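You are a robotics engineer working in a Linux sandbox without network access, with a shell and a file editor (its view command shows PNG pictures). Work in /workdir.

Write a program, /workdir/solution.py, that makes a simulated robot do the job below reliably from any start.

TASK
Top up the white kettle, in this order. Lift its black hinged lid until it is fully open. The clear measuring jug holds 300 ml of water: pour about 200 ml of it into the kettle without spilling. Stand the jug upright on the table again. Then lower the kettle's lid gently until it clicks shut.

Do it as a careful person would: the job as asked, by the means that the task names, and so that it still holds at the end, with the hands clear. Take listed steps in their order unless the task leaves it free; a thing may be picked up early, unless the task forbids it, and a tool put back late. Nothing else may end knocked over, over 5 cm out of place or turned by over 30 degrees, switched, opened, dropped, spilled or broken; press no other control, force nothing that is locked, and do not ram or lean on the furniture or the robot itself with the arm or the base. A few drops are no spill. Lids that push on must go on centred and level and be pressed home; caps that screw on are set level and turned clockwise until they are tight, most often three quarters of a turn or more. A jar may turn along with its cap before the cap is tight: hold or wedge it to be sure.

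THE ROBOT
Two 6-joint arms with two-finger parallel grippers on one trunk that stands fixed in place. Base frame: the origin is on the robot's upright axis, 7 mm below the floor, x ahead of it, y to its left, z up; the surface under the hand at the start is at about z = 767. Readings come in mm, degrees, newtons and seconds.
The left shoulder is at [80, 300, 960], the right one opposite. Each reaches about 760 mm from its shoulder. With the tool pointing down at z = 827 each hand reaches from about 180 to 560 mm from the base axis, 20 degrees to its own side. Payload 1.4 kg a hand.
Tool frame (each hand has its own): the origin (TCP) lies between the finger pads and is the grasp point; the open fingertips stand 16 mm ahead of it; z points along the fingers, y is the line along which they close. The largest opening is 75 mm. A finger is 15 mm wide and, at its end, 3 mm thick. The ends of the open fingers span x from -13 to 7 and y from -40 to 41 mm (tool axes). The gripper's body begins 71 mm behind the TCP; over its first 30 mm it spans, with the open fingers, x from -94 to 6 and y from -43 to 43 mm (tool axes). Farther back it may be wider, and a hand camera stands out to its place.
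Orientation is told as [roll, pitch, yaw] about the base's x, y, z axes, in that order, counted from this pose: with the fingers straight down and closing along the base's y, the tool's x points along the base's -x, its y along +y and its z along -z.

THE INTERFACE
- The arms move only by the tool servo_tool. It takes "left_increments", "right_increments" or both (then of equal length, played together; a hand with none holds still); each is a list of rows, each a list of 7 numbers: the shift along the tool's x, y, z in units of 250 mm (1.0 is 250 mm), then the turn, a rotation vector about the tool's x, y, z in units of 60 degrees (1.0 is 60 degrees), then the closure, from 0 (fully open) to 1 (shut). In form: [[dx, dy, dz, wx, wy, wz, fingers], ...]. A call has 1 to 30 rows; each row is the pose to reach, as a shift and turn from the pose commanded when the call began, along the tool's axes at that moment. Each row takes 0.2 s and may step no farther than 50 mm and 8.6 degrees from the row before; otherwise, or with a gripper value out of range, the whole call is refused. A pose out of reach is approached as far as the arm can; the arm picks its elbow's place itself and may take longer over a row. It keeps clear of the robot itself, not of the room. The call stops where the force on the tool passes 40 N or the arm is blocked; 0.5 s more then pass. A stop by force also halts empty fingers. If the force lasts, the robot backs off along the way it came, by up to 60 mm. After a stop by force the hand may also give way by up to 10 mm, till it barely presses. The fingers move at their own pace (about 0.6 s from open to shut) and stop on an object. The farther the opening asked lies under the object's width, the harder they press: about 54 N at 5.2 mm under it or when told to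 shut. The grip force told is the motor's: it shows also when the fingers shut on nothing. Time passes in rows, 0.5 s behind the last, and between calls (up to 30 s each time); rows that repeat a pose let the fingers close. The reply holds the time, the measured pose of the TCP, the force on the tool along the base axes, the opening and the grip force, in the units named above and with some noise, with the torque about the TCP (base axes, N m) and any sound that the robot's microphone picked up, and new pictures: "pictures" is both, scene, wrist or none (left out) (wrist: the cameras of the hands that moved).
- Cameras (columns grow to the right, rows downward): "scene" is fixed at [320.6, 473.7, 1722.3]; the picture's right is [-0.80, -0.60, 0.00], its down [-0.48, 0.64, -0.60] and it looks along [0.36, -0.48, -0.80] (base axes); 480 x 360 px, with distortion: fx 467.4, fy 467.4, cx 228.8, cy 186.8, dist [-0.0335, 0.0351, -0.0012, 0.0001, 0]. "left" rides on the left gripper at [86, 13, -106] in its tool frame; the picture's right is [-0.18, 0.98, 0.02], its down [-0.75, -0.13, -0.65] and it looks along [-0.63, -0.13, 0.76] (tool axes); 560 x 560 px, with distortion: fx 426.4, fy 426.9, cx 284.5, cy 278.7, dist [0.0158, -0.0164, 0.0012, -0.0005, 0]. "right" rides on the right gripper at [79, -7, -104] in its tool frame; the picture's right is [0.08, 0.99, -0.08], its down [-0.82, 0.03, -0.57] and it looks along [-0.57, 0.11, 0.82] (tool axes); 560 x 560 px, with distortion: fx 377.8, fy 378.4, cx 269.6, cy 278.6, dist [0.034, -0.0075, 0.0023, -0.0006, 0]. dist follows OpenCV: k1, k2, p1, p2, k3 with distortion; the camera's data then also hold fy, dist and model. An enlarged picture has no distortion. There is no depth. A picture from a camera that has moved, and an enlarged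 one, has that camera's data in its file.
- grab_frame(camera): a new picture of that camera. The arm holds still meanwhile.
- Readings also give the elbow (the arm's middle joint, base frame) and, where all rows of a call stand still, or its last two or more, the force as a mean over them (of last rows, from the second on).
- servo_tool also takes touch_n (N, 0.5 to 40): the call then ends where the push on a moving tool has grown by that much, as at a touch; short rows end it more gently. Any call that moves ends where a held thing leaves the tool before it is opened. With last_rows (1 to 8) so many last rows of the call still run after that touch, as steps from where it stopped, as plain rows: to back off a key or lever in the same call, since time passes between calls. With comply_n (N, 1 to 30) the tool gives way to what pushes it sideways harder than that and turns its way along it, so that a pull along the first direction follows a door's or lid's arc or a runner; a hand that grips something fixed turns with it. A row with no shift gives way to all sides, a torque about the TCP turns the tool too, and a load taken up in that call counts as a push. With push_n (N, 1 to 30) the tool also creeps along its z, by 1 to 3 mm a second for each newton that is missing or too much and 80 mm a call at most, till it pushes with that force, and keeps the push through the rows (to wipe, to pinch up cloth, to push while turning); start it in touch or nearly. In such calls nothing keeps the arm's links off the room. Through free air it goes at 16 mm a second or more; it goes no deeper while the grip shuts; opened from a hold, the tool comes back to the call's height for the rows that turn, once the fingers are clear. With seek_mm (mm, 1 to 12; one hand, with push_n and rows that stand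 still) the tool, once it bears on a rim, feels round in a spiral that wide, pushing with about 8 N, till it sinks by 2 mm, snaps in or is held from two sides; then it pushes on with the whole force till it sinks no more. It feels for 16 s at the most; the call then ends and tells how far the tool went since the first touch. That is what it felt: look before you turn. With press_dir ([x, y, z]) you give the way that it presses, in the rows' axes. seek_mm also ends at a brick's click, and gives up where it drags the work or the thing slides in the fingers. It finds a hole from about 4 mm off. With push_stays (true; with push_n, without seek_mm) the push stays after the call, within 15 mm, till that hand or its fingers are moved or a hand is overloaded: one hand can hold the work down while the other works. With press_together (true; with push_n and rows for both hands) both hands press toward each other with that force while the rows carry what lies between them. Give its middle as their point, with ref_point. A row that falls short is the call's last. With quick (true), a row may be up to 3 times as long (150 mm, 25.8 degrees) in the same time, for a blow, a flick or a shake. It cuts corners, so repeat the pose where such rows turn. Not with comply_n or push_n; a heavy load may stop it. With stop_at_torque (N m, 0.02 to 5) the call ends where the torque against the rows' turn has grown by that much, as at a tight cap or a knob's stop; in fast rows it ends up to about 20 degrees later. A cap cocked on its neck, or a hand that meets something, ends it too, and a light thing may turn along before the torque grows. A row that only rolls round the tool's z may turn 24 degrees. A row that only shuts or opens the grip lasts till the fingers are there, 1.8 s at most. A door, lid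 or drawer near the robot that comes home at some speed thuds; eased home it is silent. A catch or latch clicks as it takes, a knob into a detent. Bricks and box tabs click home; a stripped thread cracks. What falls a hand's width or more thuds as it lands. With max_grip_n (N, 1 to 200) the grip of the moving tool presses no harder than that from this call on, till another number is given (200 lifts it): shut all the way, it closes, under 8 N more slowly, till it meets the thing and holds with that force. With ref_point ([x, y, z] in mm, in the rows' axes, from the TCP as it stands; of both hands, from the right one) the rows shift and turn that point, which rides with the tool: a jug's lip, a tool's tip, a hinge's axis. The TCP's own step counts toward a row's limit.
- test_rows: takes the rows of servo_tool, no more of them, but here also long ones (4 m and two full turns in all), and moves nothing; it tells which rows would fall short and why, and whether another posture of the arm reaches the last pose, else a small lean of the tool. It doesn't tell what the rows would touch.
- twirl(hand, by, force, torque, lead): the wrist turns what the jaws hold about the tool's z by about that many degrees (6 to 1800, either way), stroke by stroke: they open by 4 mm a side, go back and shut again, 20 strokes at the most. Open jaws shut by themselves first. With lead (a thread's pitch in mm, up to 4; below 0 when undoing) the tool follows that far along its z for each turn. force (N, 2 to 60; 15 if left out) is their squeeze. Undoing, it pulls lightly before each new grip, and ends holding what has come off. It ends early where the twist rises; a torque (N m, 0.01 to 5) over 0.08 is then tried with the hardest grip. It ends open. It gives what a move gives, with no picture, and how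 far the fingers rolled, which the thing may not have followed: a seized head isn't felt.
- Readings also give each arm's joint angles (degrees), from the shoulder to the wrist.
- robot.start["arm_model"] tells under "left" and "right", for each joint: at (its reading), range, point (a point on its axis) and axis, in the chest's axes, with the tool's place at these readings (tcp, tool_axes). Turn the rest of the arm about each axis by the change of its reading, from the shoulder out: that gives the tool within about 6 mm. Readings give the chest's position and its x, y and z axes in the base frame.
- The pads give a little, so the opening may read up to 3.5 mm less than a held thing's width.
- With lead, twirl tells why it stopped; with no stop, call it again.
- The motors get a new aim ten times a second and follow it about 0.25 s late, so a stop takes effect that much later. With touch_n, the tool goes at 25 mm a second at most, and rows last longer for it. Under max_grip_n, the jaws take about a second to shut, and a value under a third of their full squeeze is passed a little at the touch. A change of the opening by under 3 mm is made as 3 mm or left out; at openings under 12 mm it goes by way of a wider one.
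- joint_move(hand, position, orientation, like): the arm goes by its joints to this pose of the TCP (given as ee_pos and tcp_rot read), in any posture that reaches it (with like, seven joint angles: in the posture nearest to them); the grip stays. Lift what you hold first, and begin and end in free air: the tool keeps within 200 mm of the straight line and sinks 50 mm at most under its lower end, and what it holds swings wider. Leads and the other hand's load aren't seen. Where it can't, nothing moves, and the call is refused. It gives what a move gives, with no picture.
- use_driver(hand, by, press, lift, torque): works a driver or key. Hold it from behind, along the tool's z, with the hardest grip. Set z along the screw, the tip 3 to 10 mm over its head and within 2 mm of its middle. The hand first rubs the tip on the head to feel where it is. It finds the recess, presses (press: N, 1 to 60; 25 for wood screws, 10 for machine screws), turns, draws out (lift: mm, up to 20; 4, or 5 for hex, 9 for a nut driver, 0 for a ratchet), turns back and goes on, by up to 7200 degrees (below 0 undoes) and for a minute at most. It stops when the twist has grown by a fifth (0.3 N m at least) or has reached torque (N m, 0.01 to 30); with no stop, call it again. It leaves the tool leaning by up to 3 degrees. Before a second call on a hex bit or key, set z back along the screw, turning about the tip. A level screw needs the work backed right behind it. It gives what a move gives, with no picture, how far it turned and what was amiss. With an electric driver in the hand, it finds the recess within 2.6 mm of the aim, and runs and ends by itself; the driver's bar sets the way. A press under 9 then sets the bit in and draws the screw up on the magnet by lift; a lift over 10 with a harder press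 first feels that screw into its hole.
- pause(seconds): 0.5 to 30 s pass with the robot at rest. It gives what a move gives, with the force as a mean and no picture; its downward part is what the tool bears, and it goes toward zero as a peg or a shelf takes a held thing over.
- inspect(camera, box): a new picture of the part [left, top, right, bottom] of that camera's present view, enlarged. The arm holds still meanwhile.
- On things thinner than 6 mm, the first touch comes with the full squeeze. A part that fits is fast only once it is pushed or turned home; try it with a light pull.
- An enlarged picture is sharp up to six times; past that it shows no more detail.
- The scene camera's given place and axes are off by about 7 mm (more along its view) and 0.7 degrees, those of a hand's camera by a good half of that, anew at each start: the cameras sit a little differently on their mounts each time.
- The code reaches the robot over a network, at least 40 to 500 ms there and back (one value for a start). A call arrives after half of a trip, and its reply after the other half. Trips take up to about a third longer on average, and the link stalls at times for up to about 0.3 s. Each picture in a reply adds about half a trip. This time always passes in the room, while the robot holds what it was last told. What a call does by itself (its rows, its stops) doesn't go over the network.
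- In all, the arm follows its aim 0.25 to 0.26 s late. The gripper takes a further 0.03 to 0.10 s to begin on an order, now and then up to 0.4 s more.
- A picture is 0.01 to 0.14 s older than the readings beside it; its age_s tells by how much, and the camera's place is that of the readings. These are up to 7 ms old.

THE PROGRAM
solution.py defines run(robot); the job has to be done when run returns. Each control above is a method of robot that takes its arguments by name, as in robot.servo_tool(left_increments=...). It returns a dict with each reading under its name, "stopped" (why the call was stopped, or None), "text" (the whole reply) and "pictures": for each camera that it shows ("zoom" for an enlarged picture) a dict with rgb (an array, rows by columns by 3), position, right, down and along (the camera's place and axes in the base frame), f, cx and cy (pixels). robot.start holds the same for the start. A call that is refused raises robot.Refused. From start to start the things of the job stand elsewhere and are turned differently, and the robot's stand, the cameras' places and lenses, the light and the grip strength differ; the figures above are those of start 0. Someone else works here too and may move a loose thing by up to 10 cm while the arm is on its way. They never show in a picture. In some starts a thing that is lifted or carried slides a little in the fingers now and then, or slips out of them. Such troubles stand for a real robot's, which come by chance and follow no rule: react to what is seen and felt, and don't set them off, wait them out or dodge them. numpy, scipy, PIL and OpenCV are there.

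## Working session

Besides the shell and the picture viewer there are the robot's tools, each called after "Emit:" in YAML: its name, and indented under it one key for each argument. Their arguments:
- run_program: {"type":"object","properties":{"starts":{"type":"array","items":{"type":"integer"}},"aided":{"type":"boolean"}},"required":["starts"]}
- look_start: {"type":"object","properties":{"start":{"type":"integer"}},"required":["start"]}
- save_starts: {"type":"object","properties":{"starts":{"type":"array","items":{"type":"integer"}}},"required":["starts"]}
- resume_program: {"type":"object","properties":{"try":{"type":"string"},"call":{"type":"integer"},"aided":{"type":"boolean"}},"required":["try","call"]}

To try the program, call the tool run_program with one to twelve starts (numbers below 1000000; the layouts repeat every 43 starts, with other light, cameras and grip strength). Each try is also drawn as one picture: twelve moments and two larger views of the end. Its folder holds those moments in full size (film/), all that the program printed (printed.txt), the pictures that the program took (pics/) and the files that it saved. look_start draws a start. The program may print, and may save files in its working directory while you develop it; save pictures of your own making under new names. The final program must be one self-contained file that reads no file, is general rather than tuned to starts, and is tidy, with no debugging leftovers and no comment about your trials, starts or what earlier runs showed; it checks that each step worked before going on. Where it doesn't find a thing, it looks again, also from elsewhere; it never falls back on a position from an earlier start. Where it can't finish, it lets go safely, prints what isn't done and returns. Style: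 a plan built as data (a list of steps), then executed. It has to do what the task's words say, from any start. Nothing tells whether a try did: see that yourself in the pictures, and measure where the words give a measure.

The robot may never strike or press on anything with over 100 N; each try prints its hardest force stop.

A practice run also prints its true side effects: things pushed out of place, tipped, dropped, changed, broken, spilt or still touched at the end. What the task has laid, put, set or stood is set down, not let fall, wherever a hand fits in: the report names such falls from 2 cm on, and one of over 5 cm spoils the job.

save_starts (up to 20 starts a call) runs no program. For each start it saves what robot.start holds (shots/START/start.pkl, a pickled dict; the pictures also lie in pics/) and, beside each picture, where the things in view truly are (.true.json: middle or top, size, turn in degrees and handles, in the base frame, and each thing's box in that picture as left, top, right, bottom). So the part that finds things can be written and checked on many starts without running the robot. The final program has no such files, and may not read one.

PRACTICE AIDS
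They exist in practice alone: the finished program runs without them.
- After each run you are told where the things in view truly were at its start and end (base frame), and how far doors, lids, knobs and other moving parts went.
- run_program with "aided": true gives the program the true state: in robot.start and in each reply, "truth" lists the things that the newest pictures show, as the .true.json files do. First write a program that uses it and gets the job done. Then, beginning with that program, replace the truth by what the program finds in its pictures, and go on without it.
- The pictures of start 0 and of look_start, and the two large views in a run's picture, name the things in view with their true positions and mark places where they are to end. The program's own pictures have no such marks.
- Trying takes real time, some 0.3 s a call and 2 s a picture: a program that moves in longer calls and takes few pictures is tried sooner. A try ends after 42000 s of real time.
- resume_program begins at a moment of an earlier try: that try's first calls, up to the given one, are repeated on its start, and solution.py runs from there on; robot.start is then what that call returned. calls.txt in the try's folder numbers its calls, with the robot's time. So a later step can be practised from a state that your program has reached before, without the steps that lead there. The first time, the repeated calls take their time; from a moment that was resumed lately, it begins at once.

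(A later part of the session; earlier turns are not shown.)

```bash
cd /workdir && sed -n 1,520p solution.py
```

```text
"""Top up the kettle: lift its lid, pour 200 ml from the jug, put the jug back, shut the lid.

Lengths are in mm. Angles are in degrees, except joint angles, which are in radians.
A pose is a 4 x 4 matrix; most functions also take stacks of them.
"""
from collections import namedtuple
from heapq import heappop, heappush

import cv2
import numpy as np
from numpy.linalg import inv, norm
from scipy.spatial.transform import Rotation

FILLED_ML = 300
POURED_ML = 200
ABOUT_ML = 28
SHORT_ML = 18  # a pour that falls so far short is topped up
SPILT_ML = 15  # the least loss that the water's level shows surely
TABLE_ABOUT = 762
PINCH_GAP = 40


class Setback(Exception):
    """A step didn't work out."""


# ---------------------------------------------------------------- geometry

UP = np.array([0., 0., 1.])


def turn(vector):
    """Rotation matrix of a rotation vector."""
    vector = np.asarray(vector, float)
    matrices = Rotation.from_rotvec(vector.reshape(-1, 3), degrees=True).as_matrix()
    return matrices.reshape(vector.shape + (3,))


def turn_vector(matrix):
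    return Rotation.from_matrix(matrix.reshape(-1, 3, 3)).as_rotvec(degrees=True).reshape(matrix.shape[:-1])


def pose(rotation=np.eye(3), place=(0, 0, 0)):
    rotation, place = np.asarray(rotation, float), np.asarray(place, float)
    result = np.zeros(np.broadcast_shapes(rotation.shape[:-2], place.shape[:-1]) + (4, 4))
    result[..., :3, :3], result[..., :3, 3], result[..., 3, 3] = rotation, place, 1
    return result


def shift(x=0, y=0, z=0):
    return pose(place=np.stack(np.broadcast_arrays(x, y, z), -1))


def about(axis, angle):
    return pose(turn(np.asarray(angle, float)[..., None] * np.eye(3)["xyz".index(axis)]))


def nudge(six):
    """Pose made of a shift and a rotation vector."""
    return pose(turn(six[..., 3:]), six[..., :3])


def six_of(frame):
    return np.concatenate([frame[..., :3, 3], turn_vector(frame[..., :3, :3])], -1)


def apply(frame, points):
    points = np.asarray(points, float)
    place = frame[..., :3, 3] if points.ndim == 1 else frame[..., None, :3, 3]
    return points @ np.swapaxes(frame[..., :3, :3], -1, -2) + place


def unit(vector):
    return vector / (norm(vector, axis=-1, keepdims=True) + 1e-12)


def wrap(angle):
    return (angle + 180) % 360 - 180


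def bearing(vector):
    return np.degrees(np.arctan2(vector[..., 1], vector[..., 0]))


def tilt_of(frame):
    return np.degrees(np.arccos(np.clip(frame[..., 2, 2], -1, 1)))


def between(start, end, mm, degrees):
    """Poses on the straight way from start (left out) to end, no farther apart than given."""
    spin = turn_vector(end[:3, :3] @ start[:3, :3].T)
    way = end[:3, 3] - start[:3, 3]
    count = int(max(norm(way) / mm, norm(spin) / degrees)) + 1
    part = np.arange(1, count + 1)[:, None] / count
    return pose(turn(spin * part) @ start[:3, :3], start[:3, 3] + way * part)


def grid(*axes):
    """Every combination of the given values, as one flat array for each axis."""
    return [values.ravel() for values in np.meshgrid(*axes, indexing="ij")]


# ---------------------------------------------------------------- the arms' geometry

SIDE = {"left": 1, "right": -1}
OTHER = {"left": "right", "right": "left"}
SHOULDER = {hand: np.array([60., 300 * side, 960]) for hand, side in SIDE.items()}
LOWEST = np.radians([-140, -88, 2, -88, -88, -118])
HIGHEST = np.radians([140, 118, 175, 88, 88, 118])
FULL_GAP = 75
FORWARD = pose([[0, 0, 1], [0, 1, 0], [-1, 0, 0]])  # fingers along x, closing along y, camera below

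# Balls (x, y, z, radius) in the tool frame that cover the gripper and its camera.
GRIPPER_BALLS = np.array([(x, y, -77, 19) for x in (-78, -44, -10) for y in (-42, 0, 42)]
                         + [(-44, 0, -108, 33), (-44, 0, -138, 33), (10, 0, -120, 12), (45, 0, -120, 12),
                            (88, 0, -118, 24)], float)
# The same for one finger, with y counted outward from its pad.
FINGER_BALLS = np.array([(-1, 2, 8, 7), (-14, 3, -5, 7), (0, 5, -18, 7), (-30, 5, -20, 7), (-3, 10, -45, 11),
                         (-28, 10, -45, 11), (-55, 8, -45, 10), (-85, 6, -56, 9)], float)
TOUCHING_BALLS = 10  # so many of an arm's balls, from the first on, may touch what it works on


def chain(hand, joints):
    """Tool pose, the joints' middles from the shoulder outward, and the axis of the fifth joint."""
    q = [np.asarray(joints, float)[..., i, None] for i in range(6)]
    out = np.cos(q[0]) * [1, 0, 0] + np.sin(q[0]) * [0, 1, 0]

    def leaning(angle):
        return np.sin(angle) * out + np.cos(angle) * UP

    shoulder = SHOULDER[hand] + 20 * out
    elbow = shoulder + 264 * leaning(q[1])
    wrist = elbow + 245 * leaning(q[1] + q[2]) + 60 * leaning(q[1] + q[2] - np.pi / 2)
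    bend = q[1] + q[2] + q[3]
    knuckle = wrist + 74 * leaning(bend)
    z = np.cos(q[4]) * leaning(bend) + np.sin(q[4]) * np.cross(UP, out)
    axis = leaning(bend + np.pi / 2)
    x = np.cos(q[5]) * axis + np.sin(q[5]) * np.cross(z, axis)
    tool = pose(np.stack([x, np.cross(z, x), z], -1), knuckle + 166.3 * z + 44 * x)
    return tool, (shoulder, elbow, wrist, knuckle), axis


def forward(hand, joints):
    return chain(hand, joints)[0]


def inverse(hand, tool):
    """Joint angles for a tool pose, and the degrees left to the nearest limit (below 0: out of reach)."""
    x, z = tool[..., :3, 0], tool[..., :3, 2]
    knuckle = tool[..., :3, 3] - 166.3 * z - 44 * x - SHOULDER[hand]
    q1 = np.arctan2(knuckle[..., 1], knuckle[..., 0])
    c, s = np.cos(q1), np.sin(q1)
    bend = (np.arctan2(z[..., 0] * c + z[..., 1] * s, z[..., 2]) + 0.5) % (2 * np.pi) - 0.5
    q5 = np.arcsin(np.clip(z[..., 1] * c - z[..., 0] * s, -1, 1))
    axis = np.stack([np.cos(bend) * c, np.cos(bend) * s, -np.sin(bend)], -1)
    q6 = np.arctan2((np.cross(z, axis) * x).sum(-1), (axis * x).sum(-1))
    out = np.hypot(knuckle[..., 0], knuckle[..., 1]) - 20 - 74 * np.sin(bend)
    high = knuckle[..., 2] - 74 * np.cos(bend)
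    forearm = np.hypot(245, 60)
    cosine = (out ** 2 + high ** 2 - 264 ** 2 - forearm ** 2) / (2 * 264 * forearm)
    fold = np.arccos(np.clip(cosine, -1, 1))
    q2 = np.arctan2(out, high) - np.arctan2(forearm * np.sin(fold), 264 + forearm * np.cos(fold))
    q3 = fold + np.arctan2(60, 245)
    joints = np.stack([q1, q2, q3, bend - q2 - q3, q5, q6], -1)
    spare = np.minimum(joints - LOWEST, HIGHEST - joints).min(-1)
    return joints, np.degrees(np.minimum(spare, np.where(cosine < 1, fold / 2, 1 - cosine)))


def arm_balls(hand, joints, gap):
    """Middles and radii of balls that cover an arm, from its fingertips on."""
    tool, (shoulder, elbow, wrist, knuckle), axis = chain(hand, joints)
    finger = FINGER_BALLS + [0, gap / 2, 0, 0]
    local = np.vstack([np.stack([finger, finger * [1, -1, 1, 1]], 1).reshape(-1, 4), GRIPPER_BALLS])
    links = [knuckle, knuckle - 55 * axis, wrist - 30 * axis, (shoulder + elbow) / 2]
    links += [wrist + (elbow - wrist) * part for part in (0, 0.2, 0.45, 0.7, 1)]
    middles = np.concatenate([apply(tool, local[:, :3]), np.stack(links, -2)], -2)
    return middles, np.r_[local[:, 3], [40] * len(links)]


# ---------------------------------------------------------------- the kettle and the jug
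# Each has its frame on the table under its axis, with x toward its handle.

LID_OPEN = 82
KNOB = np.array([-13., 0, 219])
LIP = np.array([-71., 0, 144])
JUG_FLOOR = 4.2
OUTFLOW_RADIUS = 65.4  # a little short of the lip, for the water stands that much higher while it runs

JUG_BALLS = np.array([(r * np.cos(a), r * np.sin(a), z, 8) for a in np.radians(np.arange(0, 360, 30))
                      for r, z in ((45, 8), (47, 50), (49, 95), (52, 138))]
                     + [(-66, 0, 140, 5), (-53, 0, 117, 6), (86, 0, 125, 14), (90, 0, 85, 14), (89, 0, 40, 14)])


def lid_pose(angle):
    return shift(61, 0, 198) @ about("y", angle) @ shift(-61, 0, -198)


def jug_inside(z):
    return 48.4 + 0.0615 * z


def volume_at(level):
    """Millilitres in the upright jug, as its scale tells them."""
    return np.pi * (jug_inside(level) ** 3 - jug_inside(JUG_FLOOR) ** 3) / (3 * 0.0615) / 1000


def level_of(volume):
    levels = np.arange(JUG_FLOOR, LIP[2])
    return np.interp(volume, volume_at(levels), levels)


def kept_at(tilt):
    """Millilitres that stay in the jug when it is tipped toward its spout."""
    z = np.arange(JUG_FLOOR + 0.5, LIP[2])
    surface = (LIP[2] - z) / np.tan(np.radians(np.asarray(tilt)[..., None])) - OUTFLOW_RADIUS
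    wet = np.arccos(np.clip(-surface / jug_inside(z), -1, 1))
    return (jug_inside(z) ** 2 * (wet - np.sin(2 * wet) / 2)).sum(-1) / 1000


def tilt_keeping(volume):
    tilts = np.arange(88, 30, -0.5)
    return np.interp(volume, kept_at(tilts), tilts)


def overtilt(heading, due):
    """The further tilt that makes up for the water that has no time to run out, for a pour from either side."""
    return np.interp(heading, [-40, 40], [2.6, 1.7]) * np.interp(due, [0, POURED_ML], [0.5, 1])


def from_rod(points, start, end, radius):
    start, way = np.array(start), np.subtract(end, start)
    part = np.clip((points - start) @ way / (way @ way + 1e-9), 0, 1)
    return norm(points - start - part[..., None] * way, axis=-1) - radius


def from_drum(points, radius, bottom, top):
    side = np.hypot(points[..., 0], points[..., 1]) - radius
    end = np.maximum(bottom - points[..., 2], points[..., 2] - top)
    return np.hypot(np.maximum(side, 0), np.maximum(end, 0)) + np.minimum(np.maximum(side, end), 0)


def from_kettle(points, lid):
    """Distance of points in its frame from the kettle."""
    on_lid = apply(inv(lid_pose(lid)), points)
    return np.minimum.reduce([
        from_drum(points, np.clip(81.5 - 0.11 * points[..., 2], 60, 80), 0, 195),
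        from_rod(points, (-56, 0, 160), (-70, 0, 189), 8),
        from_rod(points, (60, 0, 177), (115, 0, 178), 12),
        from_rod(points, (120, 0, 172), (128, 0, 50), 12),
        from_rod(points, (124, 0, 46), (75, 0, 33), 12),
        from_rod(points, (40, -69, 18), (58, -100, 18), 20),
        np.maximum(from_drum(on_lid, 60, 189, 202), -43 - on_lid[..., 0]),
        norm(on_lid - KNOB, axis=-1) - 12])


def from_jug(points):
    """Distance of points in its frame from the jug."""
    return np.minimum.reduce([
        from_drum(points, 60, 0, 145),
        from_rod(points, (-64, 0, 138), (88, 0, 127), 10),
        from_rod(points, (92, 0, 122), (90, 0, 36), 12)])


def from_trunk(points):
    """Distance of points from the robot's mast, its shoulders and the plate that these stand on."""
    points = np.concatenate([points[..., :1], abs(points[..., 1:])], -1)
    return np.minimum.reduce([
        from_rod(points, (0, 0, 0), (0, 0, 1800), 60),
        from_rod(points, (73, 300, 0), (73, 300, 960), 55),
        from_rod(points, (50, 0, 823), (50, 375, 823), 45),
        from_rod(points, (128, 0, 823), (128, 375, 823), 45)])


# ---------------------------------------------------------------- outlines
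# An outline is an array of short edges, as a thing shows them to an eye in its own frame.
# Each edge has four rows: its start, its end, a point on its inner side, and that side's tint.

ANY, DARK, BLUE, RED = (0, 0, 0), (-1, -1, -1), (-1, 0, 1), (2, -1, -1)


def curve(points, inside=(0, 0, 0), tint=ANY):
    points = np.asarray(points, float)
    inside, tint = np.broadcast_to(inside, points.shape), np.broadcast_to(tint, points.shape)
    return np.stack([points[:-1], points[1:], (inside[:-1] + inside[1:]) / 2, tint[1:]], 1)


def polar(radius, angle, z):
    angle = np.radians(angle)
    return np.stack(np.broadcast_arrays(radius * np.cos(angle), radius * np.sin(angle), z), -1)


def ring(radius, z, tint=ANY, start=0, end=360, count=48, spout=0, width=17):
    angle = np.linspace(start, end, count + 1)
    return curve(polar(radius + spout * np.exp(-((angle - 180) / width) ** 2), angle, z), (0, 0, z), tint)


def flanks(radius, z, eye, tint=ANY):
    """The two side contours of a round body."""
    graze = (radius - np.gradient(radius, z) * (z - eye[2])) / np.hypot(eye[0], eye[1])
    swing = np.degrees(np.arccos(np.clip(graze, -1, 1)))
    return [curve(polar(radius, bearing(eye) + side * swing, z), polar(0, 0, z), tint) for side in (1, -1)]


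def contour(profile, eye, start, end, count):
    """The contour of a dark, round and flattish body, whose profile (radius, z) is given by four Bezier points."""
    part = np.linspace(0, 1, 60)[:, None]
    radius, z = sum(k * part ** i * (1 - part) ** (3 - i) * profile[i] for i, k in enumerate((1, 3, 3, 1))).T
    angle = np.linspace(start, end, count + 1)
    out, up = polar(1, angle, 0) @ eye - radius.max(), eye[2] - z[radius.argmax()]
    bulge = np.sign(up) * (radius * up - z * out[:, None]) / np.hypot(out, up)[:, None]
    weight = np.exp((bulge - bulge.max(1, keepdims=True)) / 0.05)
    weight /= weight.sum(1, keepdims=True)
    return curve(polar(weight @ radius, angle, weight @ z), (0, 0, z.mean()), DARK)


def handle(corners, rounding, thick, wide, eye, tint=ANY):
    """The two contours of an oval bar that runs through corners (x, z)."""
    corners = np.insert(np.array(corners, float), 1, 0, axis=1)
    part = np.linspace(0, 1, 5)[:, None]
    line = [corners[:1]]
    for before, at, after in zip(corners, corners[1:], corners[2:]):
        bend = at + rounding * ((1 - part) ** 2 * unit(before - at) + part ** 2 * unit(after - at))
        line += [np.linspace(line[-1][-1], bend[0], 4 if len(line) == 1 else 9)[1:-1], bend]
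    line = np.vstack(line + [np.linspace(line[-1][-1], corners[-1], 4 if len(line) > 3 else 11)[1:]])
    along = unit(np.gradient(line, axis=0))
    across, flat = unit(np.cross(along, eye - line)), np.cross(along, [0, 1, 0])
    a, b = thick * (across * flat).sum(1, keepdims=True), wide * across[:, 1:2]
    out = (thick * a * flat + wide * b * [0, 1, 0]) / np.hypot(a, b)
    return [curve(line + side * out, line, tint) for side in (1, -1)]


def moved(frame, outline):
    return np.concatenate([apply(frame, outline[:, :3]), outline[:, 3:]], 1)


def kettle_wall(z):
    return np.polyval(np.polyfit([15, 100, 190], [79.6, 70.3, 60.0], 2), z)


def kettle_side(eye):
    z, near = np.linspace(15, 170, 17), bearing(eye) + np.linspace(-70, 70, 21)
    return np.vstack(flanks(kettle_wall(z), z, eye) + [
        curve(polar(79.5, near, 12.9), polar(79, near, 5), DARK),
        curve(polar(79.6, near, 0.5), polar(79, near, 5), DARK)])


def kettle_body(eye, lid):
    """The part of the kettle's outline that is the same however it is turned."""
    return np.vstack([ring(58, 195, count=32), kettle_side(eye)])


def lid_outline(eye):
    corner = np.degrees(np.arccos(-42.6 / 59))
    dome = contour([(58.7, 195.1), (61.8, 200.6), (50.9, 203.0), (0, 207.7)], eye, -corner, corner, 64)
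    across = np.linspace(-1, 1, 19)
    low = polar(0, 0, 195.7) + np.outer(across, (0, 40, 0)) - (42.3, 0, 0)
    high = low + np.outer(2.3 + 2.1 * (1 - across ** 2), UP)
    front = [curve(high, (0, 0, 190)), curve(low if eye[0] < -42 else high, (0, 0, 205))]
    stem = shift(-12.5)
    eye = apply(inv(stem), eye)
    knob = [contour([(4.2, 212.6), (16.4, 215.1), (11.4, 224.4), (8.4, 224.0)], eye, 0, 360, 24),
            *flanks(np.full(4, 5.1), np.linspace(210, 215, 4), eye, DARK)]
    return np.vstack([dome, *front, moved(stem, np.vstack(knob))])


def kettle_outline(eye, lid):
    slant = lid_pose(lid)
    z = np.linspace(40.1, 143.3, 11)
    window = [curve(polar(kettle_wall(z) + 0.7, angle, z), polar(kettle_wall(z), -95, z), DARK)
              for angle in (-101.8, -92.4)]
    across = np.linspace(-13.6, 13.2, 4)
    paddle = np.vstack([np.linspace((102, across[0]), (125.9, across[0]), 4), np.c_[[125.9] * 2, across[1:3]],
                        np.linspace((126.7, across[3]), (102, across[3]), 4)])
    switch = moved(about("z", -60.0) @ shift(z=17.9), curve(np.c_[paddle, [0] * 10], (112, 0, 0), DARK))
    grip = handle([(68, 176.3), (120.6, 180.8), (128.6, 44.0), (80, 33.7)], 31.4, 10.8, 11.3, eye, DARK)
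    mouth = ring(56.4, 192.4, DARK, count=90, spout=19.9, width=17.1)
    top = moved(slant, lid_outline(apply(inv(slant), eye)))
    return np.vstack([top, mouth, kettle_side(eye), switch, *window, *grip])


def jug_wall(eye):
    foot = ring(48.7, 0, ANY, bearing(eye) - 80, bearing(eye) + 80, 18)
    return np.vstack([foot, *flanks(np.linspace(50.6, 58.6, 15), np.linspace(10, 135, 15), eye)])


def jug_water(eye, level):
    near = bearing(eye)
    return np.vstack([ring(jug_inside(level), level, BLUE, near + 80, near + 280, 28),
                      ring(jug_inside(level), level, ANY, near - 80, near + 80, 20)])


def jug_body(eye, level):
    """The part of the jug's outline that is the same however it is turned."""
    return np.vstack([ring(59.3, 143.4, count=40), jug_wall(eye), jug_water(eye, level)])


def glass_outline(eye, level):
    """The jug without its water, which doesn't tip with it."""
    marks = [ring(jug_inside(z) + 3.3, z - 0.5, RED, -111.3, -101.3 if step % 2 else -94.4, 3 - step % 2)
             for step, z in enumerate(level_of(np.arange(250, 1001, 125)))]
    grip = handle([(61, 131.4), (97.4, 132.3), (93.9, 34)], 20.7, 4.7, 11.3, eye)
    return np.vstack([ring(59.3, 143.4, count=64, spout=12.2, width=17.1), jug_wall(eye), *grip, *marks])


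def jug_outline(eye, level):
    return np.vstack([glass_outline(eye, level), jug_water(eye, level)])


def finger_outline(eye, gap):
    back = [(7, 1.7, 12.6), (7, 4.1, -0.4), (7, 6.1, -12.4), (7, 10.9, -24.4), (7, 16, -36.4), (7, 21, -48.4)]
    back = np.vstack([np.linspace(a, b, 3, endpoint=False) for a, b in zip(back, back[1:])])
    finger = np.vstack([curve(back, back * [1, 0, 1], DARK),
                        curve(np.linspace((-12, 0, 9.6), (-40, 0, -32.4), 9), (0, 9, -17), DARK),
                        curve(np.linspace((5, -0.5, 13.6), (-4, -0.5, 13.6), 4), (0, 3, 14), DARK),
                        curve(np.linspace((6.5, 0.2, 13.6), (6.5, 1.2, 13.6), 7), (0, 1, 0), DARK)])
    return np.vstack([moved(np.diag([1, side, 1, 1]) @ shift(y=gap / 2), finger) for side in (1, -1)])


def behind_balls(points, eye, middles, radii):
    """Which points the balls hide; a ball round the eye hides nothing."""
    radii = radii * (norm(middles - eye, axis=1) > radii + 15)
    way = eye - points
    part = np.clip(np.einsum("pbi,pi->pb", middles - points[:, None], way) / (way ** 2).sum(1, keepdims=True), 0, 1)
    return (norm(points[:, None] + part[..., None] * way[:, None] - middles, axis=-1) < radii).any(1)


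def behind_kettle(points, eye, lid):
    """Which points the kettle hides; all is given in the kettle's frame."""
    way = unit(eye - points)
    first = np.maximum((((0, 0, 150) - points) * way).sum(1) - 170, 4)
    steps = np.minimum(first[:, None] + np.arange(0, 300, 6), norm(eye - points, axis=1)[:, None])
    covered = (lid < 10) & (from_drum(points, 58, 0, 195) < 0) & (points[:, 0] > -42)
    return covered | (from_kettle(points[:, None] + steps[..., None] * way[:, None], lid) < -3).any(1)


# ---------------------------------------------------------------- fitting outlines to pictures

# change: of the pose (six numbers) and the value (one); match: the share of the outline that lies on edges.
Fit = namedtuple("Fit", "change certainty match score")
FIT_NOISE = np.diag([1.4, 1.4, 1.4, 0.6, 0.6, 0.5, 0.5]) ** 2


class View:
    """A picture, freed of distortion and made ready for finding edges."""

    def __init__(self, picture):
        axes = np.stack([picture["right"], picture["down"], picture["along"]], 1)
        self.frame = pose(Rotation.from_matrix(axes).as_matrix(), picture["position"])
        self.focal = np.array([picture["f"], picture.get("fy", picture["f"])])
        self.middle = np.array([picture["cx"], picture["cy"]])
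        self.rgb = picture["rgb"]
        self.size = np.array(self.rgb.shape[1::-1])
        if "dist" in picture:
            lens = np.vstack([np.c_[np.diag(self.focal), self.middle], [0, 0, 1]])
            maps = cv2.initUndistortRectifyMap(lens, np.array(picture["dist"]), None, lens,
                                               self.rgb.shape[1::-1], cv2.CV_32FC1)
            self.rgb = cv2.remap(self.rgb, *maps, cv2.INTER_CUBIC, borderMode=cv2.BORDER_REPLICATE)
        self.tones = cv2.GaussianBlur(np.log(self.rgb.astype(np.float32) + 40), (0, 0), 0.7)
        self.maps = {}

    def pixels(self, points):
        """Where points in the camera's frame show."""
        return points[..., :2] / np.maximum(points[..., 2:], 1) * self.focal + self.middle

    def holds(self, pixels):
        return ((pixels > 4) & (pixels < self.size - 5)).all(-1)

    def edge_maps(self, faint, blur):
        """For each of twelve directions, how clearly an edge faces that way at each pixel."""
        if (faint, blur) not in self.maps:
            slope = (cv2.Sobel(self.tones, -1, 1, 0) + 1j * cv2.Sobel(self.tones, -1, 0, 1)) / 8
            doubled = (slope ** 2).mean(2)
            maps = np.stack([np.exp(5 * np.cos(np.angle(doubled) - k * np.pi / 6) - 5) for k in range(12)])
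            maps = (maps - maps.mean(0)) * abs(doubled) / (abs(doubled) + faint ** 2)
            self.maps[faint, blur] = np.stack([cv2.GaussianBlur(one.astype(np.float32), (0, 0), blur) for one in maps])
        return self.maps[faint, blur]

    def votes(self, maps, start, end):
        """The support in the edge maps for edges between pixels."""
        facing = np.round((bearing(end - start) + 90) / 15).astype(int) % 12
        middle = np.round((start + end) / 2).astype(int)
        column, row = np.moveaxis(np.clip(middle, 0, self.size - 1), -1, 0)
        return maps[facing, row, column] * self.holds(middle)

    def support(self, maps, frames, outline):
        """The sum of the votes for an outline, at each of some poses in the camera's frame."""
        return self.votes(maps, *(self.pixels(apply(frames, outline[:, i])) for i in (0, 1))).sum(-1)

    def edges_near(self, outline, reach, faint):
        """Across each edge of an outline in the camera's frame: its normal, and where and how clear real edges are."""
        start, end, inside = np.moveaxis(self.pixels(outline[:, :3]), 1, 0)
        normal = unit(end - start)[:, ::-1] * [-1, 1]
        normal *= np.where((normal * (inside - start)).sum(1, keepdims=True) < 0, -1, 1)
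        steps = np.arange(-reach - 1, reach + 1.1, 0.5)
        spots = (start[:, None, None] + np.linspace(0.1, 0.9, 7)[:, None, None] * (end - start)[:, None, None]
                 + steps[:, None] * normal[:, None, None])
        tones = cv2.remap(self.tones, spots.reshape(-1, len(steps), 2).astype(np.float32), None, cv2.INTER_LINEAR,
                          borderMode=cv2.BORDER_REPLICATE).reshape(len(start), 7, -1, 3).mean(1)
        jump = tones[:, 2:] - tones[:, :-2]
        red = (outline[:, 3] == RED).all(1)  # these are thin lines, not edges
        jump[red] = ((tones[red] - np.median(tones[red], 1, keepdims=True)) @ RED)[:, 1:-1, None].clip(0) * RED / 12
        strength = np.sqrt((jump ** 2).mean(2))
        before, at, after = strength[:, :-2], strength[:, 1:-1], strength[:, 2:]
        peak = (at > before) & (at >= after)
        offset = steps[2:-2] + peak * 0.25 * (after - before) / np.maximum(2 * at - before - after, 1e-9)
        tint = outline[:, None, 3]
        at = peak * np.where(tint.any(2), np.clip((jump[:, 1:-1] * tint).sum(2), 0, at), at)
        return normal, offset, at ** 2 / (at ** 2 + faint ** 2)


def placed(shape, frame, value, change):
    """A shape's outline in the camera's frame, after a change of its pose (six numbers) and its value (one)."""
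    frame = frame @ nudge(change[:6])
    return moved(frame, shape(inv(frame)[:3, 3], value + change[6]))


def refine(view, shape, frame, value, spread, shown, faint, change):
    """Draw an outline onto the picture's edges. Spread is the covariance of the change that is expected."""
    belief = inv(spread)
    for blur in (6, 3.5, 2, 1.3, 1):
```

```bash
cd /workdir && sed -n 520,1010p solution.py
```

```text
    for blur in (6, 3.5, 2, 1.3, 1):
        outline = placed(shape, frame, value, change)[shown]
        normal, offset, clear = view.edges_near(outline, max(int(3 * blur), 9), faint)
        points = outline[:, :2].mean(1)
        steps = frame @ nudge(change[:6] + 0.01 * np.eye(6)) @ inv(frame @ nudge(change[:6]))
        varied = points + (placed(shape, frame, value + 0.5, change)[shown][None, :, :2].mean(2) - points) / 50
        pixels = view.pixels(points)
        slopes = ((view.pixels(np.vstack([apply(steps, points), varied])) - pixels) * normal).sum(2).T / 0.01
        clear *= view.holds(pixels)[:, None]
        step = np.zeros(7)
        for _ in range(6):
            pull = clear * np.exp(-0.5 * ((offset - (slopes @ step)[:, None]) / blur) ** 2)
            weight = 1 / (pull.sum(1) + 0.15) / (2 * blur) ** 2
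            certainty = slopes.T @ (slopes * (weight * pull.sum(1))[:, None])
            step = np.linalg.solve(certainty + belief, slopes.T @ (weight * (pull * offset).sum(1)) - belief @ change)
        change = change + step
    on, *beside = [(clear * np.exp(-0.5 * (offset - aside) ** 2)).max(1).sum() for aside in (0, -8, -5, 5, 8)]
    hits = on - np.mean(beside)
    return Fit(change, certainty, hits / max(view.holds(pixels).sum(), 1), hits - 0.3 * change @ belief @ change)


def fit_outline(view, shape, frame, value, spread, shown, faint):
    """The best fit of an outline that is expected at a pose in the camera's frame."""
    outline = placed(shape, frame, value, np.zeros(7))[shown]
    outline = outline[view.holds(view.pixels(outline[:, 0]))]
    if len(outline) < 15:
        return Fit(np.zeros(7), np.zeros((7, 7)), 0, 0)
    middle = outline[:, 0].mean(0)
    nudged = apply(frame @ nudge(0.01 * np.eye(7, 6)) @ inv(frame), middle)
    slopes = (view.pixels(nudged) - view.pixels(middle)).T / 0.01
    scatter = slopes @ spread @ slopes.T
    reach = 2 * int(np.clip(1.6 * np.sqrt(scatter.diagonal().max()), 3, 50))
    shifts = np.stack(np.meshgrid(*[np.arange(-reach, reach + 1, 2)] * 2), -1)
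    start, end = (view.pixels(outline[:, i]) + shifts[:, :, None] for i in (0, 1))
    score = view.votes(view.edge_maps(faint, 2), start, end).sum(-1)
    fits = [refine(view, shape, frame, value, spread, shown, faint, spread @ slopes.T @ inv(scatter) @ shifts[peak])
            for peak in peaks(score, 5, 4)]
    if spread[5, 5] > 2.5 ** 2:  # a round body fits about as well when it is turned wrongly
        change = max(fits, key=lambda fit: fit.score).change
        for yaw in (-9, 9):
            fits.append(refine(view, shape, frame, value, spread, shown, faint, change + yaw * np.eye(7)[5]))
    return max(fits, key=lambda fit: fit.score)


def peaks(score, width, count):
    score = score.astype(np.float32)
    found = map(tuple, np.argwhere(score == cv2.dilate(score, np.ones((width, width)))))
    return sorted(found, key=lambda peak: -score[peak])[:count]


# ---------------------------------------------------------------- what the pictures add up to

PLAY = np.array([0.15, 0.15, 0.15, 0.25, 0.25, 0.25])
# How far the jug may shift and turn in the pinch: as the fingers shut, between two looks, and when it slides.
SWIVEL, CREEP, SLIDE = np.array([[3.5, 3.5, 2, 2.5, 2.5, 7], [0.3, 1, 1, 2.5, 0.3, 1], [2, 8, 8, 7, 1.5, 6]])


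def read_tool(reading, hand):
    rotation = Rotation.from_euler("xyz", reading[hand + "_tcp_rot"], degrees=True).as_matrix()
    return pose(rotation, reading[hand + "_ee_pos"]) @ about("y", 180)


class Belief:
    """Where the things are and how far the robot's own readings are off, kept by a Kalman filter.

    A joint's true angle is its reading, a lasting offset, and some play that changes as the arm moves.
    """

    def __init__(self, start):
        parts = {"table": [8], "kettle": [20, 20, 15], "lid": [1], "jug": [20, 20, 15], "level": [4],
                 "hold": [1] * 6, "scene camera": [4.5, 4.5, 11, 0.45, 0.45, 0.45]}
        self.mounts = {"scene": View(start["pictures"]["scene"]).frame}
        self.joints, self.gaps = {}, {}
        for hand in SIDE:
            parts |= {hand + " offset": [0.45, 0.55, 0.55, 2.6, 1.5, 2.6], hand + " play": PLAY,
                      hand + " camera": [2.4, 2.4, 6, 0.3, 0.3, 0.3]}
            self.mounts[hand] = inv(read_tool(start, hand)) @ View(start["pictures"][hand]).frame
            self.joints[hand] = inverse(hand, read_tool(start, hand))[0]
            self.gaps[hand] = start[hand + "_finger_gap"]
        ends = np.cumsum([len(spread) for spread in parts.values()])
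        self.index = {part: np.arange(end - len(parts[part]), end) for part, end in zip(parts, ends)}
        self.state, self.doubt = np.zeros(ends[-1]), np.diag(np.concatenate(list(parts.values())) ** 2)
        self.state[self.index["table"]] = TABLE_ABOUT
        self.state[self.index["level"]] = level_of(FILLED_ML)
        self.holder, self.hold, self.found = None, np.eye(4), set()

    def __getitem__(self, part):
        return self.state[self.index[part]].squeeze()

    def spread(self, part):
        return np.sqrt(self.doubt.diagonal()[self.index[part]]).squeeze()

    def suppose(self, part, value, spread):
        """Forget what was known of a part, and start from a guess."""
        index = self.index[part]
        self.doubt[index], self.doubt[:, index] = 0, 0
        self.state[index], self.doubt[index, index] = value, np.square(spread)

    def loosened(self, spreads):
        doubt = self.doubt.copy()
        for part, spread in spreads.items():
            doubt[self.index[part], self.index[part]] += np.square(spread)
        return doubt

    def moved(self, hand, tool):
        """Take in a new reading of a tool's pose."""
        joints, play = inverse(hand, tool)[0], self.index[hand + " play"]
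        kept = np.exp(-norm(joints - self.joints[hand]))
        self.state[play] *= kept
        self.doubt[play] *= kept
        self.doubt[:, play] *= kept
        self.doubt[play, play] += (1 - kept ** 2) * PLAY ** 2
        self.joints[hand] = joints

    def took_jug(self, hand):
        self.hold, self.holder = inv(self.frame(hand)) @ self.frame("jug"), hand
        self.suppose("hold", 0, SWIVEL)

    def left_jug(self):
        jug, self.holder = self.frame("jug"), None
        self.suppose("jug", [*jug[:2, 3], bearing(jug[:3, 0])], [5, 5, 4])

    def offsets(self, hand, state=None):
        state = self.state if state is None else state
        return np.radians(state[..., self.index[hand + " offset"]] + state[..., self.index[hand + " play"]])

    def true_joints(self, hand, state=None):
        return self.joints[hand] + self.offsets(hand, state)

    def frame(self, name, state=None):
        """The true pose of a hand or a thing."""
        state = self.state if state is None else state
        if name in SIDE:
            return forward(name, self.true_joints(name, state))
        if name == "jug" and self.holder:
            pinched = inv(self.hold)[:3, 3]
            pivot = shift(*pinched) @ about("z", bearing(pinched))  # x across the jug's wall, y along it
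            slid = pivot @ nudge(state[..., self.index["hold"]]) @ inv(pivot)
            return self.frame(self.holder, state) @ self.hold @ slid
        return self.stand(name, state)

    def stand(self, name, state=None):
        """The pose in which a thing stands, or last stood, on the table."""
        state = self.state if state is None else state
        x, y, yaw = np.moveaxis(state[..., self.index[name]], -1, 0)
        return shift(x, y, state[..., self.index["table"][0]]) @ about("z", yaw)

    def camera(self, camera, state=None):
        state = self.state if state is None else state
        mount = self.mounts[camera] @ nudge(state[..., self.index[camera + " camera"]])
        return self.frame(camera, state) @ mount if camera in SIDE else mount

    def expect(self, name, camera):
        """A thing's pose in a camera's frame, the value that shapes its outline, and how both follow the state."""
        states = self.state + 0.01 * np.eye(len(self.state) + 1, len(self.state), -1)
        frames = inv(self.camera(camera, states)) @ self.frame(name, states)
        if name in SIDE:
            values = np.full(len(states), self.gaps[name])
        else:
            values = states[:, self.index["lid" if name == "kettle" else "level"][0]]
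        return frames[0], values[0], np.c_[six_of(inv(frames[0]) @ frames[1:]), values[1:] - values[0]].T / 0.01

    def learn(self, name, camera, fit):
        """Take in the fit of an outline that was begun from what is expected now."""
        before = self.state
        first_frame, first_value, _ = self.expect(name, camera)
        for _ in range(3):
            frame, value, slopes = self.expect(name, camera)
            spread = slopes @ self.doubt @ slopes.T + FIT_NOISE
            gain = self.doubt @ slopes.T @ inv(spread)
            explained = np.r_[six_of(inv(first_frame) @ frame), value - first_value]
            self.state = before + gain @ (fit.change - explained + slopes @ (self.state - before))
        self.doubt = self.doubt + gain @ (inv(inv(spread) + fit.certainty) - spread) @ gain.T
        self.doubt = (self.doubt + self.doubt.T) / 2


# ---------------------------------------------------------------- looking

# faint: the weakest edge that counts; match and score: the least of a true fit; middle and size: a ball round it.
Looks = namedtuple("Looks", "outline body faint match score middle size")
LOOKS = {"kettle": Looks(kettle_outline, kettle_body, 0.03, 0.23, 27, (20, 0, 135), 165),
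         "jug": Looks(jug_outline, jug_body, 0.012, 0.23, 22, (10, 0, 75), 115),
         "held jug": Looks(glass_outline, None, 0.012, 0.17, 15, (10, 0, 75), 125),
         "fingers": Looks(finger_outline, None, 0.03, 0.55, 15, None, None)}
LID_GUESSES = (2, LID_OPEN)


def clearly_better(score, other):
    return score > 1.1 * other + 10


class Eyes:
    """Takes pictures and feeds what they show into the belief."""

    def __init__(self, robot, belief):
        self.robot, self.belief = robot, belief
        self.whole = {camera: View(robot.start["pictures"][camera]) for camera in belief.mounts}
        for hand in SIDE:
            self.track(hand, hand, self.whole[hand])

    def looks_of(self, name):
        return LOOKS["fingers" if name in SIDE else "held jug" if name == "jug" and self.belief.holder else name]

    def picture(self, camera, box=None):
        reply = self.robot.inspect(camera=camera, box=box) if box else self.robot.grab_frame(camera=camera)
        view = View(reply["pictures"]["zoom" if box else camera])
        if camera in SIDE:
            self.belief.moved(camera, view.frame @ inv(self.belief.mounts[camera]))
        return view

    def close_up(self, camera, name, frame):
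        """An enlarged picture of a thing at a pose in the camera's frame."""
        whole, looks = self.whole[camera], self.looks_of(name)
        middle = apply(frame, looks.middle)
        half = whole.size * np.clip(looks.size * whole.focal[1] / middle[2] / whole.size[1], 0.1, 0.5)
        centre = np.clip(whole.pixels(middle), half, whole.size - half)
        return self.picture(camera, np.r_[centre - half, centre + half].astype(int).tolist())

    def both_views(self, hand, name):
        """Pictures of a thing from a hand's camera and from the scene camera."""
        return {hand: self.picture(hand), "scene": self.close_up("scene", name, self.belief.expect(name, "scene")[0])}

    def unhidden(self, camera, points):
        """Which points are hidden from a camera by neither an arm nor the kettle."""
        belief, eye, into_kettle = self.belief, self.belief.camera(camera)[:3, 3], inv(self.belief.frame("kettle"))
        hidden = behind_kettle(apply(into_kettle, points), apply(into_kettle, eye), belief["lid"])
        for hand in SIDE:
            hidden |= behind_balls(points, eye, *arm_balls(hand, belief.true_joints(hand), belief.gaps[hand]))
        return ~hidden

    def bare_table(self, camera, places):
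        """Which places lie amid the same bare surface as the jug does."""
        view, jug = self.picture(camera), self.belief.stand("jug")[:3, 3]
        points = (np.vstack([jug, places])[:, None] + polar(80, np.arange(0, 360, 10), 0)).reshape(-1, 3)
        pixels = view.pixels(apply(inv(self.belief.camera(camera)), points))
        seen = (view.holds(pixels) & self.unhidden(camera, points)).reshape(-1, 36)
        tones = cv2.remap(view.tones, pixels.reshape(-1, 36, 2).astype(np.float32), None, cv2.INTER_LINEAR)
        if not seen[0].any():
            return np.zeros(len(places), bool)
        unlike = abs(tones - np.median(tones[0, seen[0]], 0)).max(-1) > 0.45
        return ((seen.mean(1) > 0.6) & ((seen & unlike).sum(1) < 3))[1:]

    def fit(self, name, camera, view, doubt):
        looks = self.looks_of(name)
        frame, value, slopes = self.belief.expect(name, camera)
        points = apply(self.belief.camera(camera), placed(looks.outline, frame, value, np.zeros(7))[:, :2].mean(1))
        shown = np.s_[:] if name in SIDE else self.unhidden(camera, points)
        return fit_outline(view, looks.outline, frame, value, slopes @ doubt @ slopes.T + FIT_NOISE, shown, looks.faint)

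    def track(self, name, camera, view, may_have_slid=True):
        """Fit a thing where it is expected, or as if it had shifted a little. Tells whether it showed."""
        belief, doubts = self.belief, [self.belief.doubt]
        held = name == "jug" and belief.holder
        if held and may_have_slid:
            doubts.append(belief.loosened({"hold": SLIDE}))
        elif not held and name not in SIDE:
            doubts.append(belief.loosened({name: [12, 12, 8]}))
        fits = [self.fit(name, camera, view, doubt) for doubt in doubts]
        best = int(clearly_better(fits[-1].score, fits[0].score))
        if fits[best].match < self.looks_of(name).match or fits[best].score < self.looks_of(name).score:
            return False
        belief.doubt = doubts[best]
        belief.learn(name, camera, fits[best])
        return True

    def score(self, name, views):
        return sum(self.fit(name, camera, view, self.belief.doubt).score for camera, view in views.items())

    def settle(self, name, views, part, guesses, spread):
        """Suppose that one of some guesses at a part with which a thing fits the views best. Tells its score."""
        def score(guess):
            self.belief.suppose(part, guess, spread)
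            return self.score(name, views)

        return score(max(guesses, key=score))

    def from_afar(self, camera, name):
        """Look at a thing in an enlarged picture. Tells whether it showed."""
        return self.track(name, camera, self.close_up(camera, name, self.belief.expect(name, camera)[0]))

    def from_hand(self, hand, name):
        """Look at a thing with a hand's camera. Tells whether it showed."""
        view = self.picture(hand)
        if self.belief.gaps[hand] > FULL_GAP - 3:
            self.track(hand, hand, view)
        return self.track(name, hand, view)

    def likely_places(self, name, camera, view):
        """The places on the table where the picture is most like the thing's round body."""
        looks, eye = self.looks_of(name), self.belief.camera(camera)
        places = shift(*np.meshgrid(np.arange(150, 950, 6), np.arange(-800, 600, 6)), self.belief["table"])
        maps, score = view.edge_maps(looks.faint, 1.5), np.zeros(places.shape[:2])
        to_eye, value = eye[:3, 3] - places[..., :3, 3], self.belief.expect(name, camera)[1]
        distance = norm(to_eye[..., :2], axis=-1) // 100 * 100 + 50
        in_view = view.holds(view.pixels(apply(inv(eye) @ places, [(0, 0, 0), (0, 0, 150)]))).any(-1)
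        for far in np.unique(distance[in_view]):
            here, body = in_view & (distance == far), looks.body(np.array([far, 0, to_eye[0, 0, 2]]), value)
            frames = inv(eye) @ places[here] @ about("z", bearing(to_eye[here]))
            score[here] = view.support(maps, frames, body)
        return [places[peak] for peak in peaks(score, 11, 4)]

    def likely_turns(self, name, camera, view, place):
        """The best guesses (x, y, yaw) for a thing that stands near a place."""
        looks, eye = self.looks_of(name), self.belief.camera(camera)
        maps, value = view.edge_maps(looks.faint, 2), self.belief.expect(name, camera)[1]
        places, yaws, score = place @ shift(*grid(*[np.arange(-15, 16, 2.5)] * 2)), np.arange(0, 360, 6), []
        for yaw in yaws:
            outline = looks.outline((inv(place @ about("z", yaw)) @ eye)[:3, 3], value)
            score.append(view.support(maps, inv(eye) @ places @ about("z", yaw), outline))
        return [(*places[score[i].argmax(), :2, 3], yaws[i]) for i, _ in peaks(np.max(score, 1)[:, None], 7, 3)]

    def likely_holds(self, views):
        """The best guesses at how the jug sits in the fingers after a long slide."""
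        belief, looks, random = self.belief, self.looks_of("jug"), np.random.default_rng(0)
        best = belief.state[None]
        for blur, width in ((6, 1.3), (4, 0.4), (3, 0.2), (2, 0.1)):
            states, jug, score = random.choice(best, 3000), belief.frame("jug", best[0]), 0
            states[:, belief.index["hold"]] += random.normal(0, width * SLIDE, (3000, 6))
            for camera, view in views.items():
                eye, maps = belief.camera(camera), view.edge_maps(looks.faint, blur)
                outline = looks.outline((inv(jug) @ eye)[:3, 3], None)
                outline = outline[self.unhidden(camera, apply(jug, outline[:, 0]))]
                score += view.support(maps, inv(eye) @ belief.frame("jug", states), outline)
            best = states[np.argsort(-score)[:80]]
        return best[::16, belief.index["hold"]]

    def follow_slide(self, views):
        """Suppose that the jug has slid far in the fingers, if the views clearly speak for it."""
        belief, before = self.belief, (self.belief.state.copy(), self.belief.doubt.copy())
        unslid = self.score("jug", views)
        if not clearly_better(self.settle("jug", views, "hold", self.likely_holds(views), 0.4 * SLIDE), unslid):
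            belief.state, belief.doubt = before

    def search(self, name, camera):
        """Look for a thing anywhere in a camera's view. Tells whether it was found."""
        belief, before = self.belief, (self.belief.state.copy(), self.belief.doubt.copy())
        for place in self.likely_places(name, camera, self.picture(camera)):
            view = self.close_up(camera, name, inv(belief.camera(camera)) @ place)
            score = self.settle(name, {camera: view}, name, self.likely_turns(name, camera, view, place), [12, 12, 6])
            if name == "kettle":
                score = self.settle(name, {camera: view}, "lid", LID_GUESSES, 3)
            if score > 48 and self.track(name, camera, view):
                belief.found.add(name)
                return True
        belief.state, belief.doubt = before
        return False


# ---------------------------------------------------------------- keeping clear


class Room(namedtuple("Room", "kettle lid jug hold arms known")):
    """What the arms must keep clear of. Hold is the jug's pose in the tool frame while it is carried, else None."""

    @classmethod
    def of(cls, belief):
        hold = inv(belief.frame(belief.holder)) @ belief.frame("jug") if belief.holder else None
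        arms = {hand: chain(hand, belief.true_joints(hand)) for hand in SIDE}
        return cls(belief.frame("kettle"), belief["lid"], belief.stand("jug"), hold, arms, len(belief.found) == 2)

    def from_unknown(self, points):
        """How far points are from where other things may stand: behind and beside the kettle and the jug."""
        flat, kettle, jug = points[..., :2], self.kettle[:2, 3], self.jug[:2, 3]
        left, right = (SHOULDER[hand][:2] for hand in SIDE)
        lanes = [(left, right, 420), (left, kettle, 290), (right, kettle, 290),
                 (left, jug, 165), (right, jug, 165), (kettle, jug, 165)] if self.known else []
        above = points[..., 2] - self.kettle[2, 3] - 280
        return np.maximum.reduce([above] + [-from_rod(flat, *lane) for lane in lanes])

    def from_other_arm(self, hand, points):
        tool, (_, *links), _ = self.arms[OTHER[hand]]
        links += [apply(tool, (-20, 0, -40)), apply(tool, (70, 0, -118))]
        return np.minimum.reduce([from_rod(points, start, end, 65) for start, end in zip(links, links[1:])])

    def clearance(self, hand, joints, gap, touched=None):
        """The least distance of an arm and its load from anything, but for its fingers from the thing touched."""
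        middles, radii = arm_balls(hand, joints, gap)
        from_table = middles[..., 2] - self.kettle[2, 3] - radii
        if self.hold is not None:
            load = apply(forward(hand, joints) @ self.hold, JUG_BALLS[:, :3])
            middles, radii = np.concatenate([middles, load], -2), np.r_[radii, JUG_BALLS[:, 3]]
            if touched != "table":
                from_table = middles[..., 2] - self.kettle[2, 3] - radii
        apart = {"kettle": from_kettle(apply(inv(self.kettle), middles), self.lid), "trunk": from_trunk(middles),
                 "arm": self.from_other_arm(hand, middles), "unknown": self.from_unknown(middles)}
        if self.hold is None:
            apart["jug"] = from_jug(apply(inv(self.jug), middles))
        if touched in apart:
            apart[touched][..., :TOUCHING_BALLS] = np.inf
            apart[touched][..., :2 * len(FINGER_BALLS) + len(GRIPPER_BALLS)] += 12  # the hand is guided by sight here
        return np.minimum((np.minimum.reduce(list(apart.values())) - radii).min(-1), from_table.min(-1))

    def strain(self, hand, tools, gap, touched=None):
        """How tight each of some paths (rows of tool poses) is: 0 if roomy, infinite if it can't be done."""
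        joints, spare = inverse(hand, tools)
        spare, clear = spare.min(-1), np.zeros(len(tools))
        fit = spare > 1
        if fit.any():
            room = self._replace(hold=self.hold[fit]) if np.ndim(self.hold) > 2 else self
            clear[fit] = room.clearance(hand, joints[fit], gap, touched).min(-1)
        return np.where(clear > 3, (np.maximum(16 - spare, 0) / 6) ** 2 + (np.maximum(22 - clear, 0) / 9) ** 2, np.inf)

    def route(self, hand, start, end, gap):
        """Joint angles to pass through on a free way, with a carried jug tipped too little to spill."""
        def free(joints, roomy):
            tools = forward(hand, joints)
            wanted = np.minimum((least + 0.15 * norm(tools[:, None, :3, 3] - ends[:, :3, 3], axis=-1)).min(1), roomy)
            upright = self.hold is None or tilt_of(tools @ self.hold) < max(tilt_of(ends @ self.hold).max() + 4, 30)
            return upright & (self.clearance(hand, joints, gap) >= wanted)

        least = np.minimum(self.clearance(hand, np.array([start, end]), gap) - 3, 30)
        ends = forward(hand, np.array([start, end]))
        if self.hold is not None:
            straight, spare = inverse(hand, between(*ends @ self.hold, 15, 5) @ inv(self.hold))
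            if spare.min() > 3 and free(straight, 25).all():
                return straight
        random = np.random.default_rng(0)
        for count, roomy in ((120, 30), (250, 20), (300, 10)):
            aside = random.normal([-30, 0, 50, 0, 0, 0], [70, 70, 60, 8, 8, 18], (3000, 6))
            aside *= random.uniform(0.2, 2.6, (3000, 1))
            tools = forward(hand, start + random.random((3000, 1)) * (end - start))
            stops, spare = inverse(hand, pose(turn(aside[:, 3:]) @ tools[:, :3, :3], tools[:, :3, 3] + aside[:, :3]))
            stops = np.vstack([start, end, stops[(spare > 6) & free(stops, roomy)][:count]])
            way = shortest_way(stops, lambda joints: free(joints, roomy))
            if way is not None:
                return way
        raise Setback(f"the {hand} arm finds no free way")


def shortest_way(stops, free):
    """The stops on the shortest free way from the first stop (left out) to the second, if there is one."""
    lengths = norm(stops[:, None] - stops, axis=-1) + 0.1 * (1 - np.eye(len(stops)))
    queue, reached = [(0, 0, [0, 0])], set()
    while queue:
        _, length, way = heappop(queue)
        if way[-1] in reached or not free(np.linspace(*stops[way[-2:]], 24)).all():
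            continue
        if way[-1] == 1:
            return stops[way[2:]]
        reached.add(way[-1])
        for stop, so_far in enumerate(length + lengths[way[-1]]):
            heappush(queue, (so_far + lengths[stop, 1], so_far, way + [stop]))
    return None


# ---------------------------------------------------------------- ways to work the lid and the jug

Way = namedtuple("Way", "cost hand choice")
SHIFTING_COST = 2.5
TWISTING_COST = 2.5


def best_way(ways, what):
    way = min(ways, key=lambda way: way.cost, default=Way(np.inf, None, None))
    if np.isinf(way.cost):
        raise Setback(f"no arm reaches {what}")
    return way


def cheapest(hand, costs, *choices):
    return Way(costs.min(), hand, [choice[costs.argmin()] for choice in choices])


def fork(heading, side, tip, slope, gap):
    """Tool pose in the kettle's frame with one finger above the other, and the lower one's tip at a point."""
    return (pose(place=tip) @ about("y", slope) @ about("z", heading) @ FORWARD @ about("z", 90 * side)
            @ shift(-1, side * gap / 2, -16))


def fork_in_spout(heading, side):
    """Tool poses with which the lower finger dips into the spout, and pries the lid up over the spout's lip."""
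    x, z, slope = np.transpose([(-51, 202, 45), (-48, 192, 45), (-46, 180, 45), (-34, 180, 45),
                                (-34, 180, 35), (-34, 183, 25), (-34, 186, 15), (-34, 189, 5)])
    return fork(heading, side, np.c_[x, 0 * x, z], slope, FULL_GAP)


def fork_on_lid(heading, side, last_slope, angles, gap):
    """Tool poses with the lower finger under the lid's front edge."""
    slope = np.interp(angles, [0, LID_OPEN], [0, 1]) * (last_slope - 15) + 15
    return fork(heading, side, apply(lid_pose(angles), (-25, 0, 191)), slope, gap)


def fork_over_lid(heading, side, slope):
    """Tool poses and gaps with which the upper finger hooks the open lid and draws it onto the lower one."""
    angles = np.linspace(LID_OPEN, 58, 7)
    gaps = np.linspace(26 / np.cos(np.radians(LID_OPEN - slope)), 32, 7)
    return fork(heading, side, apply(lid_pose(angles), (-36, 0, 208)), slope, -gaps), gaps


def fork_ways(room):
    swing, side, last_slope = grid(np.arange(-60, 16, 5), [1, -1], [15, 25, 35, 45])
```

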